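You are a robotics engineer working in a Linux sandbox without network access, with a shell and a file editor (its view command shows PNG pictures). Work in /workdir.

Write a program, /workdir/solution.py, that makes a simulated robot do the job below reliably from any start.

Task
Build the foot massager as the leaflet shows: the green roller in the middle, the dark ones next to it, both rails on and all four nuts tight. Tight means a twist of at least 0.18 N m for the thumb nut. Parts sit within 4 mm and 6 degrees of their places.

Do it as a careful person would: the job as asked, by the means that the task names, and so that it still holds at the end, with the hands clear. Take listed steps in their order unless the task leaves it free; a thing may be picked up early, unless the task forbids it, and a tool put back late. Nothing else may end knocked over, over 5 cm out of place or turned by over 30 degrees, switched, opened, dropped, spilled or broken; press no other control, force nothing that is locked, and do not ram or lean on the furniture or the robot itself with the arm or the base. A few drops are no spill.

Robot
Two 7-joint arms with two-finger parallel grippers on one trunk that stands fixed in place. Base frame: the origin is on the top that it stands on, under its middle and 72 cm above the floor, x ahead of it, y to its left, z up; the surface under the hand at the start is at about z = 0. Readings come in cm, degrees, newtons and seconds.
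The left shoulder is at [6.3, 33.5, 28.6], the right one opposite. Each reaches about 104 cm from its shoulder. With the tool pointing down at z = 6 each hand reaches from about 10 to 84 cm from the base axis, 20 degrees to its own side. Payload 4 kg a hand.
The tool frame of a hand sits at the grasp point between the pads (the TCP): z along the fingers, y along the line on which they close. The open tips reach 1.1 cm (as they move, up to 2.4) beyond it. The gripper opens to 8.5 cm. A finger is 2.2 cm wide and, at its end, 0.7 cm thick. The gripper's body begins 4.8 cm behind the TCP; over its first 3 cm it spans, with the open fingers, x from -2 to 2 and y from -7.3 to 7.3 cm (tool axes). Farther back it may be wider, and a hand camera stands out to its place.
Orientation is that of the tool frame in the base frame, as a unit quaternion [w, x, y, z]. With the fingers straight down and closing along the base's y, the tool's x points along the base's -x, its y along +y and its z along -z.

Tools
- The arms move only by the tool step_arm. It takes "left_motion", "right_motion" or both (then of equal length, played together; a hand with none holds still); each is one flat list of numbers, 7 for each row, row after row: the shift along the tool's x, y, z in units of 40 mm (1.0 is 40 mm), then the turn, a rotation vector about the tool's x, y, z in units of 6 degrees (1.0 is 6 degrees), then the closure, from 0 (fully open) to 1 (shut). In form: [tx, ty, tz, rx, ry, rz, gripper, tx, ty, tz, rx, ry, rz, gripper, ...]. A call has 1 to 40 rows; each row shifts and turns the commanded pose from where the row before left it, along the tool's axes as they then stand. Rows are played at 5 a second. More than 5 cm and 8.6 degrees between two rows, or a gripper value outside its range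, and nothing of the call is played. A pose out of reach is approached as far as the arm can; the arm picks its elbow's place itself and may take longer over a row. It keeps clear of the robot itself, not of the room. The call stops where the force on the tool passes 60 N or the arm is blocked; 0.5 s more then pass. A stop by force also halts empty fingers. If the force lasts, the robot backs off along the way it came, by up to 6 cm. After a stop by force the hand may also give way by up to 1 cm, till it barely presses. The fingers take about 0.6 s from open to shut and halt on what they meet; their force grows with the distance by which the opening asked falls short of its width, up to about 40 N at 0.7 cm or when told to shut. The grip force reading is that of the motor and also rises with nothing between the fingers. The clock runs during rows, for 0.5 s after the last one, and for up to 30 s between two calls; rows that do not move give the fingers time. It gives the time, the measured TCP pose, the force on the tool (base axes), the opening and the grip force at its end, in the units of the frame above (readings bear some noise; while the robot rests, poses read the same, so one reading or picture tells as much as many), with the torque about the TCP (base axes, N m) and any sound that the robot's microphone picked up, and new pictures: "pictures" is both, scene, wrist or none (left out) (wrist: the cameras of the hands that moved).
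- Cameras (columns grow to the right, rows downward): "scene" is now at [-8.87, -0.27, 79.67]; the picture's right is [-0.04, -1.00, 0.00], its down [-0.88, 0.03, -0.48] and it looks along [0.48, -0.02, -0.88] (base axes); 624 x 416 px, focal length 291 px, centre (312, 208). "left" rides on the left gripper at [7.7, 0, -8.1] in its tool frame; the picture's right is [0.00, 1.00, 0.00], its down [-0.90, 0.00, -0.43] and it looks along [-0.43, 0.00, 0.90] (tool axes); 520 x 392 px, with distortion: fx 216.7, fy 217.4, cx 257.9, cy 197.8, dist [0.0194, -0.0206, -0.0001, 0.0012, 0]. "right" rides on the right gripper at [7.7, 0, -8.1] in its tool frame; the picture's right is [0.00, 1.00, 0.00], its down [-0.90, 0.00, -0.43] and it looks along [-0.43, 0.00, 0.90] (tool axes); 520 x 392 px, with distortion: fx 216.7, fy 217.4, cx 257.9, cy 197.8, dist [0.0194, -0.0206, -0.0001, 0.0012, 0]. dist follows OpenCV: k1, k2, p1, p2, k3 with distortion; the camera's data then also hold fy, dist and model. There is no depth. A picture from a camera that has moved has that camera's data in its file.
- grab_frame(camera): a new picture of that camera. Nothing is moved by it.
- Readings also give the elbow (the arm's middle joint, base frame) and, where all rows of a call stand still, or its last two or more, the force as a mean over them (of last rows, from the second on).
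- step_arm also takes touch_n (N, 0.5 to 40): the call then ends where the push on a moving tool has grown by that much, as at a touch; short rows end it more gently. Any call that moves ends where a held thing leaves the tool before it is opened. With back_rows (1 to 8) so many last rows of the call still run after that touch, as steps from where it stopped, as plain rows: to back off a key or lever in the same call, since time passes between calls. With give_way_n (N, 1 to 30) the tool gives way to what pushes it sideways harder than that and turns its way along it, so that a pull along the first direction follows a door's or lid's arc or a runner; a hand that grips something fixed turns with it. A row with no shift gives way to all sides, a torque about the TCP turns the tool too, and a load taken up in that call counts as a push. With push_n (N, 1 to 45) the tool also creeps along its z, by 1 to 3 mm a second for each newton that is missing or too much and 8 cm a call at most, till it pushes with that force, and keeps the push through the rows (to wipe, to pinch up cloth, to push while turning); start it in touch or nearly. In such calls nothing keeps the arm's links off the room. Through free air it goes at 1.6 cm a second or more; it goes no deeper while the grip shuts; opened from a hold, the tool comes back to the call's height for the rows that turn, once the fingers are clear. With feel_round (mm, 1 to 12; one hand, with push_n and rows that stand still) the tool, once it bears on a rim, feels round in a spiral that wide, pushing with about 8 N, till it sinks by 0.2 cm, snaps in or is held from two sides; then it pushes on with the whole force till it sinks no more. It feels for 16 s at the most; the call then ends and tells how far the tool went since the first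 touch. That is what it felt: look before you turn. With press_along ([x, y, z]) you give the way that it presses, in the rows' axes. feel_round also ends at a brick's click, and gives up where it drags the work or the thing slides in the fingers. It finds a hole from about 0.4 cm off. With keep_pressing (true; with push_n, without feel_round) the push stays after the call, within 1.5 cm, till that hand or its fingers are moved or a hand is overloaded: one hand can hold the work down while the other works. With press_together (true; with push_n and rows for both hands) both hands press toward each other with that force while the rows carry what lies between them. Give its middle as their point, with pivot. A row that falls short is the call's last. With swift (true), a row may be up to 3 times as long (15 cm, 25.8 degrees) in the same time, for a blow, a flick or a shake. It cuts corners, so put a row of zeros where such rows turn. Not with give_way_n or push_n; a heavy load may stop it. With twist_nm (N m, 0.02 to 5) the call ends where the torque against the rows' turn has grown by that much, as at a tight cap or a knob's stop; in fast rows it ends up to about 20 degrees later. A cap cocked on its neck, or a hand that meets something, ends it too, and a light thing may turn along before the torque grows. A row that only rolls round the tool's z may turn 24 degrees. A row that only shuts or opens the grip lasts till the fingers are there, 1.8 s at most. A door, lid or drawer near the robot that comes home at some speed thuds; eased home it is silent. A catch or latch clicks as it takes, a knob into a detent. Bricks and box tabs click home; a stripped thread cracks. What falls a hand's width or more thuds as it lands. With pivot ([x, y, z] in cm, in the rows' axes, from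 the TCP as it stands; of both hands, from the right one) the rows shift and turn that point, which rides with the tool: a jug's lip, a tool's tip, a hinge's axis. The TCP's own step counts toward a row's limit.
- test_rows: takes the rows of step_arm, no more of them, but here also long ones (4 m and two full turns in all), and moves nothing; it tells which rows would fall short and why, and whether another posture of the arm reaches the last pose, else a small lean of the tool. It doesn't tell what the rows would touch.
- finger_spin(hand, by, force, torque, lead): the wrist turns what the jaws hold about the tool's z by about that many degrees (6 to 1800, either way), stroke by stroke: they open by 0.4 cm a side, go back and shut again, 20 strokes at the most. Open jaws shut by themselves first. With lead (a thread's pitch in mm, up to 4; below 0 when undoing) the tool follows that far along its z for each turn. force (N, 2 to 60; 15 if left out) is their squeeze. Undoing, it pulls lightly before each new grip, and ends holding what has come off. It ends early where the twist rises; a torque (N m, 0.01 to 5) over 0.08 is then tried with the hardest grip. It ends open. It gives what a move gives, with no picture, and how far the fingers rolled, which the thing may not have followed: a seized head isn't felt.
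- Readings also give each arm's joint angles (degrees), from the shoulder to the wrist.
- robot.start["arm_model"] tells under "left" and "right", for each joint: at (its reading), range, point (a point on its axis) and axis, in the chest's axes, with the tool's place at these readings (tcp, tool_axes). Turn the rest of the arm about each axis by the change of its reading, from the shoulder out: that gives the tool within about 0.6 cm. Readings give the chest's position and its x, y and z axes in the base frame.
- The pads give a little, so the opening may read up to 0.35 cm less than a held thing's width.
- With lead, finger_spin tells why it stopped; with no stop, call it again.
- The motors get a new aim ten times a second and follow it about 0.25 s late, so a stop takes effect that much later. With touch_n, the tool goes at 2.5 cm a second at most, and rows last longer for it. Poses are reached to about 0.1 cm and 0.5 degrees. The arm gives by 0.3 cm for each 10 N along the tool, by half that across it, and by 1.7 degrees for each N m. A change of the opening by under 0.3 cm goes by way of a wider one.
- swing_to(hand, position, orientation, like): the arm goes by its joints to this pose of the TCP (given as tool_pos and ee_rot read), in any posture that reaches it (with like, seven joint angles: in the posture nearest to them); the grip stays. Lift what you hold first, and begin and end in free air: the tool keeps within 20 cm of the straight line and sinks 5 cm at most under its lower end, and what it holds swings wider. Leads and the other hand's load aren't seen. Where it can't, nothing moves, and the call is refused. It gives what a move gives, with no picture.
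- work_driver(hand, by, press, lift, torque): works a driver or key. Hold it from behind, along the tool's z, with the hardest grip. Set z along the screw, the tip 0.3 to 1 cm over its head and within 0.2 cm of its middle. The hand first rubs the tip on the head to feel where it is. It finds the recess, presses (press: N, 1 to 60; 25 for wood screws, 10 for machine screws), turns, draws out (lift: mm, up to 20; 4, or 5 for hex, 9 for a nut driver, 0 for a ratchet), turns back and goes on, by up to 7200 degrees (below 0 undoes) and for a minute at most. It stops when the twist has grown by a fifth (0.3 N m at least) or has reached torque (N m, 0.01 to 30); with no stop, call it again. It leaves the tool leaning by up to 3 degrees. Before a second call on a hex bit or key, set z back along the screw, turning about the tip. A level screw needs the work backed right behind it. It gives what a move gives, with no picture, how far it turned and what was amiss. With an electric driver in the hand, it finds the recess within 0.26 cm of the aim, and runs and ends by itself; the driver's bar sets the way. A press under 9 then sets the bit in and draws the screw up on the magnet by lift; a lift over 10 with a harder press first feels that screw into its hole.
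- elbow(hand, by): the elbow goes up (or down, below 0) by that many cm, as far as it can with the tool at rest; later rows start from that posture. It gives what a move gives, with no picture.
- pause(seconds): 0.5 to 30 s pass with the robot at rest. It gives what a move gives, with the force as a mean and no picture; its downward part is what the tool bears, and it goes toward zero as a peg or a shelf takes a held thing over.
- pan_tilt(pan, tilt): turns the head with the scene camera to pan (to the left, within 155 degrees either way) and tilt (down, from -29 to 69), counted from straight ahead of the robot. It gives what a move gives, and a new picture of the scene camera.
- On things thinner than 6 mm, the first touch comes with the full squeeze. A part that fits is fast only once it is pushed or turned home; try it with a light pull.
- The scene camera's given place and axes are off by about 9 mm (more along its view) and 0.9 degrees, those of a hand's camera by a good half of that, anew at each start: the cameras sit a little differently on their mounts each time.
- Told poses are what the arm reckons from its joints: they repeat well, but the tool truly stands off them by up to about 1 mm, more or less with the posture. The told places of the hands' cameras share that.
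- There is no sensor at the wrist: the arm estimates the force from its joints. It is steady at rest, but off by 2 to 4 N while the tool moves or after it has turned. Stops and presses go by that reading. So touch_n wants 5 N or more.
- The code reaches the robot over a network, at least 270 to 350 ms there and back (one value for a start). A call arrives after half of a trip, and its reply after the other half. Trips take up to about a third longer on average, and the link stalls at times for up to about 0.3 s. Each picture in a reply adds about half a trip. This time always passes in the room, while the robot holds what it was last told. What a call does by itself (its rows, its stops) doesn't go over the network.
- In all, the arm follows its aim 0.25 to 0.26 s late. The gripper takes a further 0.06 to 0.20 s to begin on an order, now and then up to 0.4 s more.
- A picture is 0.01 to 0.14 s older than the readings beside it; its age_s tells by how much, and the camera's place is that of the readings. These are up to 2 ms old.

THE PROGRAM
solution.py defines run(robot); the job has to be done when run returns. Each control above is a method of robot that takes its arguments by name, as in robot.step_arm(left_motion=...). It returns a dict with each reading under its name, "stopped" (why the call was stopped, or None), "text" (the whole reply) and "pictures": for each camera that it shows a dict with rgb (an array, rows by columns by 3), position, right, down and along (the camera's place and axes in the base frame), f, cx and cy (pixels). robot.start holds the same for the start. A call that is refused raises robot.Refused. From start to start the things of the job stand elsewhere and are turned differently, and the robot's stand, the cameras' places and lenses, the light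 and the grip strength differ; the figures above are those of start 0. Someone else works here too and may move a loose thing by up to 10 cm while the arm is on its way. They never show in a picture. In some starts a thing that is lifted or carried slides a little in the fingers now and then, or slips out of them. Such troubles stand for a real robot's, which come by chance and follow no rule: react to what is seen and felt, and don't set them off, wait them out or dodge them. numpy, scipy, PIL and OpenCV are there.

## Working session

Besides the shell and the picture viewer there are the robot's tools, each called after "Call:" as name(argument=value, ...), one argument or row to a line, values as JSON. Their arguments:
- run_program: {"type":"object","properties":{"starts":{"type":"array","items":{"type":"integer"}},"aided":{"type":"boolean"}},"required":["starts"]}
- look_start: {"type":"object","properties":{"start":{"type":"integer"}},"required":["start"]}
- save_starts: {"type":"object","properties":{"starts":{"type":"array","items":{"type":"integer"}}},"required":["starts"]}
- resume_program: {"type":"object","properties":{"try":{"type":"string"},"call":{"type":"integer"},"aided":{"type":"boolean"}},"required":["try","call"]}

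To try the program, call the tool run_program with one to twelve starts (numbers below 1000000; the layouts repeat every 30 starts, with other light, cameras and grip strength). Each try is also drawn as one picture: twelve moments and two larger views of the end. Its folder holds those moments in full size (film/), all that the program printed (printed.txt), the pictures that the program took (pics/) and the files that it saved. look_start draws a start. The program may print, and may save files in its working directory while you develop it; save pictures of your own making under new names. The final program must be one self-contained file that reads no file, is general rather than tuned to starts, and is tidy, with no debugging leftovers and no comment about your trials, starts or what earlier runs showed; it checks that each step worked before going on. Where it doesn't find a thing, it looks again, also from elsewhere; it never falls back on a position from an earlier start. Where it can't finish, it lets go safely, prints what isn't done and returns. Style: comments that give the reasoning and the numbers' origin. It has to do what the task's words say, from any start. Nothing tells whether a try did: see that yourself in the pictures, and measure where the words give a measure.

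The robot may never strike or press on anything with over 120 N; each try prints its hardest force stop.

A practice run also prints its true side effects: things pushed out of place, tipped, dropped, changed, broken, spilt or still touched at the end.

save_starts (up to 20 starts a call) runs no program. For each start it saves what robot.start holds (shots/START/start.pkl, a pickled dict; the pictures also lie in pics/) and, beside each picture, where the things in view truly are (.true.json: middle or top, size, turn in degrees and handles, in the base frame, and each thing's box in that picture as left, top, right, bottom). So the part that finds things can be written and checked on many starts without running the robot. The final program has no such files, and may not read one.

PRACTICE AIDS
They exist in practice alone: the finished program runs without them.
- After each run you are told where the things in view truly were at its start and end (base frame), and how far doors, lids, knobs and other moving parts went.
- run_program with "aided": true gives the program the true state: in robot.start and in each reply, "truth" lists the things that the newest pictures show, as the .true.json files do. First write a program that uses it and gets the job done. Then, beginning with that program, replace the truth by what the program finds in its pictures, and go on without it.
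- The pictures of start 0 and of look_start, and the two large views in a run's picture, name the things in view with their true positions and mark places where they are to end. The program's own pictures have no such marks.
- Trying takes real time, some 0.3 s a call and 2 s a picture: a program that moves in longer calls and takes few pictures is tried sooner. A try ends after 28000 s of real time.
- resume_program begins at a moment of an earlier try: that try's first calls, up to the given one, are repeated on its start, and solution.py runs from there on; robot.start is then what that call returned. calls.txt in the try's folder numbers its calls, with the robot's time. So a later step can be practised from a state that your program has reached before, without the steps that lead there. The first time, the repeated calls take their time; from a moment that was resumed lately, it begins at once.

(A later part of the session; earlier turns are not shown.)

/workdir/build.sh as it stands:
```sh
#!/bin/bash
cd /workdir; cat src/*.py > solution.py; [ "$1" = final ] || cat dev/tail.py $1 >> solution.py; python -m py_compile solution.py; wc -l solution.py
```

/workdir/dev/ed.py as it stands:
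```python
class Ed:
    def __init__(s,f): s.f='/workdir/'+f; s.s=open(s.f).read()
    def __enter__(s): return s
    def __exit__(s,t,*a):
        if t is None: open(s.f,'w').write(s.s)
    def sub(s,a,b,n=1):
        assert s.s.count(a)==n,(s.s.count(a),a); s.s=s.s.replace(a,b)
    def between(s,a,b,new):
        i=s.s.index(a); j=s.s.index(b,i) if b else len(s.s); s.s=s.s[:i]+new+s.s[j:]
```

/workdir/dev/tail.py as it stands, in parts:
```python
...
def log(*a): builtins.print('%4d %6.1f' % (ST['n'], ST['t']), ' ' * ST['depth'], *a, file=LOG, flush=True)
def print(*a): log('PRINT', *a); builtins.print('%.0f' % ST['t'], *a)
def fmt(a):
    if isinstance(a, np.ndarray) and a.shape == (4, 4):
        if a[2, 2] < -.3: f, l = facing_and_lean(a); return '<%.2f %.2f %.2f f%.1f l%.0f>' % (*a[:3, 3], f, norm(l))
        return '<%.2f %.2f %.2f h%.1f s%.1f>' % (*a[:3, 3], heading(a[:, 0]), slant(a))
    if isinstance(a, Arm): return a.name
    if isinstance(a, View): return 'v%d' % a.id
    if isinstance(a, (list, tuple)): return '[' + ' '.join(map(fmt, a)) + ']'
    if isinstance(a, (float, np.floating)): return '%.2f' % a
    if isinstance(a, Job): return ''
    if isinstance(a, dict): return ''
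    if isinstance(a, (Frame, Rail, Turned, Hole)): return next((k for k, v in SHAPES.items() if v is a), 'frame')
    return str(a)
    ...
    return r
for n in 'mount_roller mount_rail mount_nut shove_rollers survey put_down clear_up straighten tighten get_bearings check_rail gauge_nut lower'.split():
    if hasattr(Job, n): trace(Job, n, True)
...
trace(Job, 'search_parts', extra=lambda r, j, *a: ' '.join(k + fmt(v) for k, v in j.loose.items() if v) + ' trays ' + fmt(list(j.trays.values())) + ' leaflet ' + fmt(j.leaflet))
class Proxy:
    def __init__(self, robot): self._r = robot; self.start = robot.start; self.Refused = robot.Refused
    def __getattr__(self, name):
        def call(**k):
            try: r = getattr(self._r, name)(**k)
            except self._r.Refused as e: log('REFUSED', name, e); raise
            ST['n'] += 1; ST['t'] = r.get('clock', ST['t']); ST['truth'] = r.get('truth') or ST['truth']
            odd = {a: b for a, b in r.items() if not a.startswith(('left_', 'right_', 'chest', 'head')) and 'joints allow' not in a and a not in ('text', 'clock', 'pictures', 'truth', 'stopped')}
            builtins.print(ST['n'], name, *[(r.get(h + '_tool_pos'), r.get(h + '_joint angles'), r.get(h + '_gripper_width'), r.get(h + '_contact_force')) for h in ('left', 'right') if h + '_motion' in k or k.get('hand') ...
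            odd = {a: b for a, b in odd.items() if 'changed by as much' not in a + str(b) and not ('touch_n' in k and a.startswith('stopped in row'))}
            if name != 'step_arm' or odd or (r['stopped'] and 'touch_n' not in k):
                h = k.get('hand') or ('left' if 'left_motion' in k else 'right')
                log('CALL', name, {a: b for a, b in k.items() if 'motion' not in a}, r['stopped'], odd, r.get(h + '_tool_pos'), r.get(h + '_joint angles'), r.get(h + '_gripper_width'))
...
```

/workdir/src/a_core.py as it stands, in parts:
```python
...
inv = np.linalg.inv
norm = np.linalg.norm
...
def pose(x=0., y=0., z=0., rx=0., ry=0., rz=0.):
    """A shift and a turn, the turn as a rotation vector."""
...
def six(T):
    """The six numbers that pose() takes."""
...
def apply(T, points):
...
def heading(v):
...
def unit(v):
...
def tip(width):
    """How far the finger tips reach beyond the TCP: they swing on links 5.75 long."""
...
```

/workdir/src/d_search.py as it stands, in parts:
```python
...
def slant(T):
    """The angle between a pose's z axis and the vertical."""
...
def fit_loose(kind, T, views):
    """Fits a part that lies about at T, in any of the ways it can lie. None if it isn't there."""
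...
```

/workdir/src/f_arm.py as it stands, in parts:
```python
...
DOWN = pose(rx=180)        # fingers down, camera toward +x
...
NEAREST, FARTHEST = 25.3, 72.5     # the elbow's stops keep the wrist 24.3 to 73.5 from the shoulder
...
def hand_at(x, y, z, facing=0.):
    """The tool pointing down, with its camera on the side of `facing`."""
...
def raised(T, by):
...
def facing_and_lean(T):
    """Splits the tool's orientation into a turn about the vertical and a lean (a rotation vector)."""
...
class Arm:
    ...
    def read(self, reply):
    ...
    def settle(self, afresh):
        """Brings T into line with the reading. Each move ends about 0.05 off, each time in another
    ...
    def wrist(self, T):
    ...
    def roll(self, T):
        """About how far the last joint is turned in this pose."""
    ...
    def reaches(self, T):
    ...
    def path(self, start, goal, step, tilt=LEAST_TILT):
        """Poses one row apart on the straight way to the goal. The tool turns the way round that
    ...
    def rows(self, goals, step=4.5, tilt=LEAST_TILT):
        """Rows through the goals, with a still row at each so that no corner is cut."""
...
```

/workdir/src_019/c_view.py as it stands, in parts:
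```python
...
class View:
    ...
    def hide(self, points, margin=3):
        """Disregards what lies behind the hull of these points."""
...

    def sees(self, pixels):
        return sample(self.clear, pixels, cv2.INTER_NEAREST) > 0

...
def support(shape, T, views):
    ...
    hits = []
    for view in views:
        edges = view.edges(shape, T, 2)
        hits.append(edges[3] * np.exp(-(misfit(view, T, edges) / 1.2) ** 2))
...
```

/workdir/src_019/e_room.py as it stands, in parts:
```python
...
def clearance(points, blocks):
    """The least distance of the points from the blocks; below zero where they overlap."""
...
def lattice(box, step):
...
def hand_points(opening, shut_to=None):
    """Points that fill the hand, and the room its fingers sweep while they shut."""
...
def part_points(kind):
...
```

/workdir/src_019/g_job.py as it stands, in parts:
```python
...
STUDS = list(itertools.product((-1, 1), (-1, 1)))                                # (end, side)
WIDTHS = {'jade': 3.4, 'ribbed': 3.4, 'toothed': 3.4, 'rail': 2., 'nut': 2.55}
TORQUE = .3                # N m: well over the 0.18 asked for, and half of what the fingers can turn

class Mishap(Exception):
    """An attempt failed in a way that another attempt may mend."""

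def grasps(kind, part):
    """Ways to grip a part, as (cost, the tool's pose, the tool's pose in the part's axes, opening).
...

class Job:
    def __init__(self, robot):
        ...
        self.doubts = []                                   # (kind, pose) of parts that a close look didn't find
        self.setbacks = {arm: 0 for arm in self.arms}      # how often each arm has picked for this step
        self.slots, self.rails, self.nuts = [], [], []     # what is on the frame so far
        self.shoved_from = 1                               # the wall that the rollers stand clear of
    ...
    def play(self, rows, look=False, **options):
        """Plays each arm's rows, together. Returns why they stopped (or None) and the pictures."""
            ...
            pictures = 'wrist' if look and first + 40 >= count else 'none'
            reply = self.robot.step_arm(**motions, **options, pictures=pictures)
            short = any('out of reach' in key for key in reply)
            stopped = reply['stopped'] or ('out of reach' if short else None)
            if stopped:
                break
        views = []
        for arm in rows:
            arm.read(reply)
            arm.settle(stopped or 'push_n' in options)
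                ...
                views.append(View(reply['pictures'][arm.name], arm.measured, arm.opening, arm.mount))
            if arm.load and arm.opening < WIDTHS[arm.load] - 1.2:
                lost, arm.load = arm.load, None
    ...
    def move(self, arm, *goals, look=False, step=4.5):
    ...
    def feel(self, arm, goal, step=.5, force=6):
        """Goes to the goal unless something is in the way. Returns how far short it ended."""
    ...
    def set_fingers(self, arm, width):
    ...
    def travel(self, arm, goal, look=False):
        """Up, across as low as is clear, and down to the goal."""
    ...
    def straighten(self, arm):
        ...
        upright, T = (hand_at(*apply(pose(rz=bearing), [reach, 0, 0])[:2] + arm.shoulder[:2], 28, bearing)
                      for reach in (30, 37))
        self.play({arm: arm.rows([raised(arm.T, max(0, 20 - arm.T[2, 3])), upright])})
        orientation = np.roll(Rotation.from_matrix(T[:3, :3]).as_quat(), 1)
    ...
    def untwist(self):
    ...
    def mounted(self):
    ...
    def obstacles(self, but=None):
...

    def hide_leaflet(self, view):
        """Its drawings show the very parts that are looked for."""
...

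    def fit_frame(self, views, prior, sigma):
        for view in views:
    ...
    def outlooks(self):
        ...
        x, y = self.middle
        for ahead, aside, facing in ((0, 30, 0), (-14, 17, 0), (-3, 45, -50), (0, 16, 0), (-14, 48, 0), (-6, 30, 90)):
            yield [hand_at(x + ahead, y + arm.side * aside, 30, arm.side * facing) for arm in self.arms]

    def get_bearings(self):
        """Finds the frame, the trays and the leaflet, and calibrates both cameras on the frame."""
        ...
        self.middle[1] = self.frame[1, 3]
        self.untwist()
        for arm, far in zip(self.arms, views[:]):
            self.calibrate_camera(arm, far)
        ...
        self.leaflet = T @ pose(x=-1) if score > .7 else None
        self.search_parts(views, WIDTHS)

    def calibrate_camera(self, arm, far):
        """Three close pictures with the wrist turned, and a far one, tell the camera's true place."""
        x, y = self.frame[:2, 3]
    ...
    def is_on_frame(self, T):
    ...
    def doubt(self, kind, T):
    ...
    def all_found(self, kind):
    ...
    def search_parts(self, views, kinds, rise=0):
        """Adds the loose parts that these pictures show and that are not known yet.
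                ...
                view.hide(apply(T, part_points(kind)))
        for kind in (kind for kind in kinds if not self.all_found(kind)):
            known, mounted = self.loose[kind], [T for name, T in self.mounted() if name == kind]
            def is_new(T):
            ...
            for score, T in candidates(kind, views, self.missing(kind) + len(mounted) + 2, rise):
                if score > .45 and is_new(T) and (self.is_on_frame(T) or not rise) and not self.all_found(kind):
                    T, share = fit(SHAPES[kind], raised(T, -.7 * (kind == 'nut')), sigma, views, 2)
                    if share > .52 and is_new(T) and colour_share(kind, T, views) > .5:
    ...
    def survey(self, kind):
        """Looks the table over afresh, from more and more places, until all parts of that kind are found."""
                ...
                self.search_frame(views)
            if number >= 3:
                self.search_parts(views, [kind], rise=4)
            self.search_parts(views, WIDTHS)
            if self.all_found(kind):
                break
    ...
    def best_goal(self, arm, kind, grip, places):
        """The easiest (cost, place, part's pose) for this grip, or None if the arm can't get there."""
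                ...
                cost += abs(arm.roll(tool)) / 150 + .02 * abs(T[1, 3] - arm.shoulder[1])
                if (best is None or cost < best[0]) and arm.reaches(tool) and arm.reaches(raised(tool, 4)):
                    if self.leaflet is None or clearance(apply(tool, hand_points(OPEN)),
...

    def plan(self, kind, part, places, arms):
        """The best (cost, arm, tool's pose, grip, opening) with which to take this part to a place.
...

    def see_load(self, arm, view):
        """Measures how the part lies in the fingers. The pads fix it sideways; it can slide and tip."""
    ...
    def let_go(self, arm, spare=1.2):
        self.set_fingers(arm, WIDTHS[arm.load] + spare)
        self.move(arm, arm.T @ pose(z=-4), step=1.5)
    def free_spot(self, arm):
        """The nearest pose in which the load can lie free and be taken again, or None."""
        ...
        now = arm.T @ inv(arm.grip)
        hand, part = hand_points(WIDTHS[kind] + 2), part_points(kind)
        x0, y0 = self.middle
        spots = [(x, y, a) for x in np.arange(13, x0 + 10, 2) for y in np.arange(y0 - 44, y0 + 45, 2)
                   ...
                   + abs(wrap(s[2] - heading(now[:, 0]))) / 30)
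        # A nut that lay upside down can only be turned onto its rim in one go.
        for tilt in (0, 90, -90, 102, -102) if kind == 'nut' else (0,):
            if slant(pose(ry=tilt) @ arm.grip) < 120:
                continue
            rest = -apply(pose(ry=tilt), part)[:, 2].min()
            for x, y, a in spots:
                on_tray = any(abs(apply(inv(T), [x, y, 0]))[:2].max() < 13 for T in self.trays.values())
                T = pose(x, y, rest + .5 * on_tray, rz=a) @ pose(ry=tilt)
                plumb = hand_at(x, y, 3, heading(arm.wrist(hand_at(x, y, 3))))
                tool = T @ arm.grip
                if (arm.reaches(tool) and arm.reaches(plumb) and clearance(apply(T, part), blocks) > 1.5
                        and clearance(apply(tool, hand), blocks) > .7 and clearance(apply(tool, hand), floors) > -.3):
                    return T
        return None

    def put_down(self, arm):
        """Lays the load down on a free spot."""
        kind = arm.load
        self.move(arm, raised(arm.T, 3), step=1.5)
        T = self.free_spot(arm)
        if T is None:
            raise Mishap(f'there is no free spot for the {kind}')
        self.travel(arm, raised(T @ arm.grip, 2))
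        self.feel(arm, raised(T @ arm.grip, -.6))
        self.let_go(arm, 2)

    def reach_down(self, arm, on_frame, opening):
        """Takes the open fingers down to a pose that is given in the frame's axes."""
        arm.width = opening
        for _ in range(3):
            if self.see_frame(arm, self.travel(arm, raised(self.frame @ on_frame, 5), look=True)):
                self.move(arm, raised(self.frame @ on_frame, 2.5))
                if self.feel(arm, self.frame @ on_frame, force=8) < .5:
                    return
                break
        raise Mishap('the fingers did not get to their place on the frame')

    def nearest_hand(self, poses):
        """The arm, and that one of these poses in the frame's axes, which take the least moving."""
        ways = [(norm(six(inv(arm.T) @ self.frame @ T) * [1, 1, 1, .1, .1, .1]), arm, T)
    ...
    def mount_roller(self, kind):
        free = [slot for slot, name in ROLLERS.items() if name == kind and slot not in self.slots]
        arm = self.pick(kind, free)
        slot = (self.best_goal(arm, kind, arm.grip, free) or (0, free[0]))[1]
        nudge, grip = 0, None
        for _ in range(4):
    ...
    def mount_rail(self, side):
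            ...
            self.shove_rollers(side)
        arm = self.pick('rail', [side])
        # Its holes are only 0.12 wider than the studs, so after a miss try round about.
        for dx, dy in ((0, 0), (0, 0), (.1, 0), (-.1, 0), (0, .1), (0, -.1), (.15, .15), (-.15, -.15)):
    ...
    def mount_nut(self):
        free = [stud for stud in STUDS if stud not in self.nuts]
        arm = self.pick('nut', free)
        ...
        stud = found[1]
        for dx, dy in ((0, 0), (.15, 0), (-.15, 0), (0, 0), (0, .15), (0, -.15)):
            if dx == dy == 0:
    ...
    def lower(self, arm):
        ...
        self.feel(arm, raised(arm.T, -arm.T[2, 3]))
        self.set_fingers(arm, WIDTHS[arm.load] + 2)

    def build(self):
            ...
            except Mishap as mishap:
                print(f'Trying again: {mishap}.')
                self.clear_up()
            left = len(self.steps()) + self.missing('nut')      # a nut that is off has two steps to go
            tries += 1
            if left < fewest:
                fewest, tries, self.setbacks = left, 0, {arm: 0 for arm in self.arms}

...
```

```bash
cd /workdir && python - <<'E'
import sys; sys.path.insert(0,'dev')
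from ed import Ed
with Ed('src/c_view.py') as e:
    e.sub('''    def sees(self, pixels):''','''    def without(self, hulls):
        """A copy that disregards what lies behind each of these sets of points."""
        view = copy.copy(self)
        view.clear = self.clear.copy()
        for points in hulls:
            ahead = points[apply(inv(self.camera), points)[:, 2] > 4]
            if len(ahead) > 2:
                view.hide(ahead)
        return view

    def sees(self, pixels):''')
with Ed('src/g_job.py') as e:
    e.between("def grasps(kind, part):","class Job:",'''# A way to grip a part: the tool's pose in the base's axes and in the part's, the part's width between
# the pads, and the opening to come with. A plan adds the arm, and how much room the fingers will have.
Grasp = collections.namedtuple('Grasp', 'cost tool grip width opening')
Plan = collections.namedtuple('Plan', Grasp._fields + ('arm', 'gap'))


def grasps(kind, part):
    """Ways to grip a part, the best first. Each option is a table of values and their costs.
    `depth` is how far the tips reach past the part's middle, `spare` how much wider they come open."""
    if kind == 'nut':
        # One that has fallen over is gripped at a slant, so as to stand it up by slanting the other way.
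        upright = slant(part) < 12
        pitches = range(-30, 31, 6) if upright else range(-144, 145, 6)
        options = [{spin: 0 for spin in range(0, 360, 15)}, {0: 0}, {0: 0} if upright else {0: 0, -.5: .3, .5: .3},
                   {a: .08 * abs(a) + bool(a) for a in pitches}, {.3: 0, 0: .7}, {1.5: 0, .8: .6}]
    elif kind == 'rail':
        # 2.8 from the middle, the inner finger will pass between two rollers.
        options = [{0: 0, 180: 0}, {0: 0, -5: 1.5, 5: 1.5}, {2.8: 0, -2.8: 1.5, 0: 2, 5: 2.5},
                   {a: .1 * abs(a) for a in range(-12, 13, 4)}, {.3: 0, .1: .7, -.1: 2}, {1.6: 0, .9: .5}]
    else:
        options = [{0: 0, 180: 0}, {a: 0 for a in range(-32, 33, 8)}, {x: .25 * abs(x) for x in range(-2, 5)},
                   {a: .1 * abs(a) for a in range(-15, 16, 5)}, {.9: 0, .5: .8}, {1.4: 0, .8: .5}]
    sides = [(0, WIDTHS[kind], options)]
    if kind == 'rail' and slant(part) > 30:
        # Across its thickness. Rolled by more than 24 degrees, its diagonal, it turns on edge in the fingers.
        options = [{0: 0, 180: 0}, {a: abs(a) / 30 for a in range(-50, 51, 10)}, {x: abs(x) / 4 for x in (-5, -2, 0, 2, 5)},
                   {0: 0, -10: 1, 10: 1}, {.1: 0, -.3: .5}, {2.7: 0, 1.9: .5}]
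        sides += [(-90, .9, options), (90, .9, options)]
    ways = []
    for side, width, options in sides:
        for choice in itertools.product(*(option.items() for option in options)):
            (spin, roll, offset, pitch, depth, spare), costs = zip(*choice)
            grip = pose(rx=side) @ pose(x=offset, ry=pitch) @ DOWN @ pose(z=depth - tip(width))
            tool = part @ pose(rz=spin) @ pose(rx=roll) @ grip
            lean = 180 - slant(tool)
            if lean < 65:
                ways.append(Grasp(sum(costs) + .04 * lean, tool, grip, width, width + spare))
    return sorted(ways, key=lambda way: way.cost)


''')
    e.sub("        self.setbacks = {arm: 0 for arm in self.arms}      # how often each arm has picked for this step\n",
          "        self.attempt, self.failures = None, []             # the plan in hand, and those that failed at this step\n")
    e.sub('''            reply = self.robot.step_arm(**motions, **options, pictures=pictures)
''','''            try:
                reply = self.robot.step_arm(**motions, **options, pictures=pictures)
            except self.robot.Refused as refusal:
                for arm in rows:
                    arm.read(self.robot.pause(seconds=.5))
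                    arm.settle(True)
                raise Mishap(f'a move was refused: {refusal}')
''')
    e.sub("if arm.load and arm.opening < WIDTHS[arm.load] - 1.2:","if arm.load and arm.opening < .5:")
    e.sub("arm.rows([raised(arm.T, max(0, 20 - arm.T[2, 3])), upright])})",
          "arm.rows([raised(arm.T, max(0, 20 - arm.T[2, 3])), upright], tilt=0)})")
    e.sub("for reach in (30, 37))","for reach in (30, 38))")
    e.between("    def hide_leaflet(self, view):","    def fit_frame(","")
    e.between("        for ahead, aside, facing in ((0, 30, 0)","    def get_bearings",'''        for ahead, aside, facing, lean in ((0, 30, 0, 0), (0, 16, 0, 0), (-8, 24, 0, 20), (-3, 45, -50, 0),
                                           (-10, 48, 0, 15), (-6, 30, 90, 0)):
            yield [pose(x + ahead, y + arm.side * aside, 30, ry=lean) @ hand_at(0, 0, 0, arm.side * facing)
                   for arm in self.arms]

''')
    e.between('''        for view in views:
            self.hide_leaflet(view)''',"        for kind in (kind for kind",'''        hidden = [] if rise else [apply(T, part_points(kind)) for kind, T in self.mounted()]
        if self.leaflet is not None:                    # its drawings show the very parts that are looked for
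            hidden.append(apply(self.leaflet @ pose(ry=27), lattice((0, 0, -21, 21, 0, 30), 2)))
        views = [view.without(hidden) for view in views]
''')
    e.sub('''                if score > .45 and is_new(T) and (self.is_on_frame(T) or not rise) and not self.all_found(kind):
''','''                in_range = self.is_on_frame(T) if rise else abs(T[1, 3] - self.middle[1]) < TABLE
                if score > .45 and in_range and is_new(T) and not self.all_found(kind):
''')
    e.sub("TORQUE = .3 ","TABLE = 57                 # from the middle of the work to the table's side edges\nTORQUE = .3 ")
    e.sub('''            if number >= 3:
                self.search_parts(views, [kind], rise=4)
            self.search_parts(views, WIDTHS)
''','''            self.search_parts(views, WIDTHS)
            if number in (1, 5):                        # these show the frame best
                self.search_parts(views, [kind], rise=4)
''')
    e.between("    def plan(self, kind","    def see_load",'''    def handicap(self, arm, tool, part):
        """What speaks against this arm for this grip: a twisted wrist, the other side of the table, failures."""
        crossing = max(0, arm.side * (self.middle[1] - part[1, 3]) - 10)
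        again = [norm(six(inv(failed.tool) @ tool) / [1, 1, 1, 10, 10, 10]) < 1.2
                 for failed in self.failures if failed.arm is arm]
        return abs(arm.roll(tool)) / 150 + .12 * crossing + len(again) + 3 * sum(again)

    def plan(self, kind, part, places, arms):
        """The best plan for taking this part to one of these places, or None."""
        blocks, floors = self.obstacles(but=part), self.floors()
        best, onward = None, {}
        for grasp in grasps(kind, part):
            if best and grasp.cost > best.cost:
                break
            extra = {}
            for arm in arms:
                if arm.reaches(grasp.tool) and arm.reaches(grasp.tool @ pose(z=-6.5)):
                    key = arm, grasp.grip.round(2).tobytes()
                    if key not in onward:               # with no goal, it takes laying down and a second grip
                        onward[key] = (self.best_goal(arm, kind, grasp.grip, places) or [8])[0]
                    extra[arm] = self.handicap(arm, grasp.tool, part) + onward[key]
            if extra and not (best and grasp.cost + min(extra.values()) > best.cost):
                arm = min(extra, key=extra.get)
                points = apply(grasp.tool, hand_points(grasp.opening, grasp.width))
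                # Half a centimetre covers the errors of sight and arm; the floor's height is known better.
                gap = min(clearance(points, blocks), clearance(points, floors) + .4)
                cost = grasp.cost + extra[arm] + 6 * max(0, .5 - gap) + 40 * max(0, .1 - gap)
                if not best or cost < best.cost:
                    best = Plan(cost, *grasp[1:], arm, gap)
        return best

    def choose(self, kind, places):
        """Takes the loose part that is to go next off the list. Returns its pose and the plan for it."""
        if not self.all_found(kind):
            self.survey(kind)
        known = self.loose[kind]
        plans = {index: self.plan(kind, T, places, self.arms) for index, T in enumerate(known)}
        # One that lies on the frame is in the way of the others, so it goes first.
        rank = {index: plan.cost - 50 * self.is_on_frame(known[index]) + 100 * self.doubt(kind, known[index])
                for index, plan in plans.items() if plan}
        if not rank:
            raise Mishap(f'the {kind} is out of reach')
        index = min(rank, key=rank.get)
        self.attempt = plans[index]
        return known[index], plans[index]

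    def inspect(self, kind, part, plan, places):
        """Looks at the part from close by, and ends over it. Returns its true pose and the plan for that."""
        arm, views = plan.arm, []
        # Looks from the sides give its height and tilt. A rail's roll needs both sides.
        above = plan.tool @ pose(-2, 0, -10)
        above = raised(above, max(0, 15.5 - above[2, 3]))
        sides = [pose(*s * 8 * unit(above[:3, 1] * [1, 1, 0])) @ above for s in (-1, 1)]
        points, blocks = arm.points(), self.obstacles()
        sides = [T for T in sides if norm(arm.wrist(T)) < FARTHEST and clearance(apply(T, points), blocks) > 1]
        sides.sort(key=lambda T: norm(T[:2, 3] - arm.T[:2, 3]))
        arm.width = 6.5
        for T in sides[:1 + (kind == 'rail')] or [above]:
            views.append(self.move(arm, T, look=True) if views else self.travel(arm, T, look=True))
        for _ in range(4):
            arm.width = plan.opening
            views.append(self.move(arm, plan.tool @ pose(z=-6.5), look=True))
            self.loose[kind] = [T for T in self.loose[kind] if T is not part]
            seemed, part = part, fit_loose(kind, part, views)
            if part is None:
                self.doubts.append((kind, seemed))
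                raise Mishap(f'the {kind} is not where it seemed to be')
            plan = self.plan(kind, part, places, [arm])
            if plan is None:
                raise Mishap(f'the {arm.name} arm cannot grip the {kind}')
            self.attempt = plan
            off = six(inv(arm.T) @ plan.tool @ pose(z=-6.5))
            if norm(off[:3]) < 1.5 and norm(off[3:]) < 20:
                break
        return part, plan

    def drag(self, kind, part, plan):
        """Draws a part that lies too near to something for a finger to pass a little away from that,
        with the shut fingertips pressed on it. Returns whether there was a way to do so."""
        arm, points, blocks = plan.arm, apply(part, part_points(kind)), self.obstacles()
        shift = max((pose(*apply(pose(rz=a), [2.5, 0, 0])) for a in range(0, 360, 15)),
                    key=lambda shift: clearance(apply(shift, points), blocks))
        press = hand_at(*part[:2, 3], points[:, 2].max() + tip(0), facing_and_lean(plan.tool)[0])
        if not (clearance(apply(shift, points), blocks) > 2 and arm.reaches(press) and arm.reaches(shift @ press)):
            return False
        arm.width = 0
        self.move(arm, raised(press, 3), raised(press, 1.2))
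        self.feel(arm, raised(press, -.8), .3)
        self.play({arm: arm.rows([shift @ arm.T], .4)}, push_n=6)
        self.move(arm, raised(arm.T, 4), step=1.5)
        self.loose[kind].append(shift @ part)
        return True

    def pick(self, kind, places):
        """Takes up a loose part of that kind and returns the arm that holds it."""
        for drags_left in (2, 1, 0):
            part, plan = self.inspect(kind, *self.choose(kind, places), places)
            if plan.gap > .25 or not drags_left or not self.drag(kind, part, plan):
                break
        arm = plan.arm
        arm.width = plan.opening
        self.move(arm, plan.tool @ pose(z=-4))
        short = self.feel(arm, plan.tool, force=8)
        if short > .5:
            raise Mishap(f'the fingers met something on their way to the {kind}')
        if short:
            self.move(arm, arm.T @ pose(z=-.15))
        self.set_fingers(arm, 0)
        # A rail that is 0.07 too wide is caught by its corners, where it can snap round.
        slack = .07 + .04 * len(self.failures) if kind == 'rail' else .3
        if not -.25 < arm.opening - plan.width < slack:
            raise Mishap(f'the fingers did not close on the {kind} as they should')
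        arm.load, arm.grip = kind, plan.grip @ inv(plan.tool) @ arm.measured
        self.move(arm, raised(arm.T, 2.5), step=1)
        return arm

''')
    e.sub("arm.reaches(tool) and arm.reaches(raised(tool, 4)):","arm.reaches(tool) and arm.reaches(raised(tool, 5)):")
    e.sub("self.set_fingers(arm, WIDTHS[arm.load] + spare)","self.set_fingers(arm, arm.opening + spare)")
    e.between("        hand, part = hand_points(WIDTHS[kind] + 2)","        x0, y0 = self.middle","        hand, part = hand_points(arm.opening + 1.6), part_points(kind)\n")
    e.between("        # A nut that lay upside down","    def reach_down",'''        # A nut that lay upside down can only be turned onto its rim in one go.
        # A rail that was on edge is let go at a slant, from which it falls flat.
        turns = {'nut': [pose(ry=a) for a in (90, -90, 102, -102)], 'rail': [pose(rx=a) for a in (50, -50)]}
        for turn in [pose()] + turns.get(kind, []):
            if slant(turn @ arm.grip) < 120:
                continue
            rest = -min(apply(turn, part)[:, 2].min(), apply(turn @ arm.grip, hand)[:, 2].min() - .1)
            for x, y, a in spots:
                on_tray = any(abs(apply(inv(T), [x, y, 0]))[:2].max() < 13 for T in self.trays.values())
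                T = pose(x, y, rest + .5 * on_tray, rz=a) @ turn
                plumb = hand_at(x, y, 3, heading(arm.wrist(hand_at(x, y, 3))))
                tool = T @ arm.grip
                if (arm.reaches(tool) and arm.reaches(plumb) and clearance(apply(T, part), blocks) > 1.8
                        and clearance(apply(tool, hand), blocks) > .7 and clearance(apply(tool, hand), floors) > 0):
                    return T
        return None

    def put_down(self, arm):
        """Lays the load down on a free spot."""
        kind = arm.load
        self.move(arm, raised(arm.T, 3), step=1.5)
        T = self.free_spot(arm)
        if T is None:
            raise Mishap(f'there is no free spot for the {kind}')
        self.travel(arm, raised(T @ arm.grip, 2))
        self.feel(arm, raised(T @ arm.grip, -.2), .4)
        self.let_go(arm, 1.6)

    def take(self, kind, places):
        """Picks up a part with a grip that lets it go to one of these places. Returns the arm and that place."""
        for _ in range(4):
            arm = self.pick(kind, places)
            found = self.best_goal(arm, kind, arm.grip, places)
            if found:
                return arm, found[1]
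            self.put_down(arm)
        raise Mishap(f'the {kind} could not be gripped in a useful way')

''')
    e.sub('''        arm = self.pick(kind, free)
        slot = (self.best_goal(arm, kind, arm.grip, free) or (0, free[0]))[1]
''','''        arm, slot = self.take(kind, free)
''')
    e.sub("        arm = self.pick('rail', [side])\n","        arm, _ = self.take('rail', [side])\n")
    e.between("        free = [stud for stud in STUDS if stud not in self.nuts]","        for dx, dy in ((0, 0), (.15, 0)",
      "        arm, stud = self.take('nut', [stud for stud in STUDS if stud not in self.nuts])\n")
    e.sub("self.set_fingers(arm, WIDTHS[arm.load] + 2)","self.set_fingers(arm, arm.opening + 2)")
    e.sub('''            try:
                self.untwist()''','''            self.attempt = None
            try:
                self.untwist()''')
    e.sub('''                print(f'Trying again: {mishap}.')
''','''                print(f'Trying again: {mishap}.')
                self.failures += [self.attempt] if self.attempt else []
''')
    e.sub("fewest, tries, self.setbacks = left, 0, {arm: 0 for arm in self.arms}","fewest, tries, self.failures = left, 0, []")
    e.sub('"""Takes the loose part that is to go next off the list. Returns its pose and the plan for it."""','"""The pose of the loose part that is to go next, and the plan for it."""')
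with Ed('dev/tail.py') as e:
    e.sub("    if isinstance(a, Arm): return a.name\n","    if isinstance(a, Arm): return a.name\n    if isinstance(a, Plan): return '%.1f %s %s grip%s w%.1f gap%.2f' % (a.cost, a.arm.name, fmt(a.tool), six(a.grip @ inv(DOWN)).round(1), a.opening, a.gap)\n")
    e.sub("check_rail gauge_nut lower'","check_rail gauge_nut lower drag'")
    e.sub("class Proxy:",'''_untwist = Job.untwist
def _keep(self):
    os.makedirs('state', exist_ok=True)
    pickle.dump(({k: v for k, v in self.__dict__.items() if k not in ('robot', 'arms', 'attempt', 'failures')}, [a.__dict__ for a in self.arms]), open('state/%d.pkl' % ST['n'], 'wb'))
    if self.leaflet is not None or self.trays: log('STATE')
    _untwist(self)
Job.untwist = _keep
class Proxy:''')
E
cat > dev/mkresume.py <<'E'
import sys,base64
run,call=sys.argv[1:3]
b=base64.b64encode(open(f'/workdir/runs/{run}/state/{call}.pkl','rb').read()).decode()
open('/workdir/dev/resume.py','w').write(f'''
import base64
def _resume(self):
    own, arms = pickle.loads(base64.b64decode({b!r}))
    self.__dict__.update(own); ST['n'] = {call}
    for a, d in zip(self.arms, arms): a.__dict__.update(d)
Job.get_bearings = _resume
''')
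E
sed -i 's/cat dev\/tail.py \$1/cat dev\/tail.py "$@"/' build.sh; cat build.sh; ./build.sh dev/quick.py; grep -n "WIDTHS\[arm\|setbacks\|hide_leaflet" src/*.py
```

```text
#!/bin/bash
cd /workdir; cat src/*.py > solution.py; [ "$1" = final ] || cat dev/tail.py "$@" >> solution.py; python -m py_compile solution.py; wc -l solution.py
1647 solution.py
```

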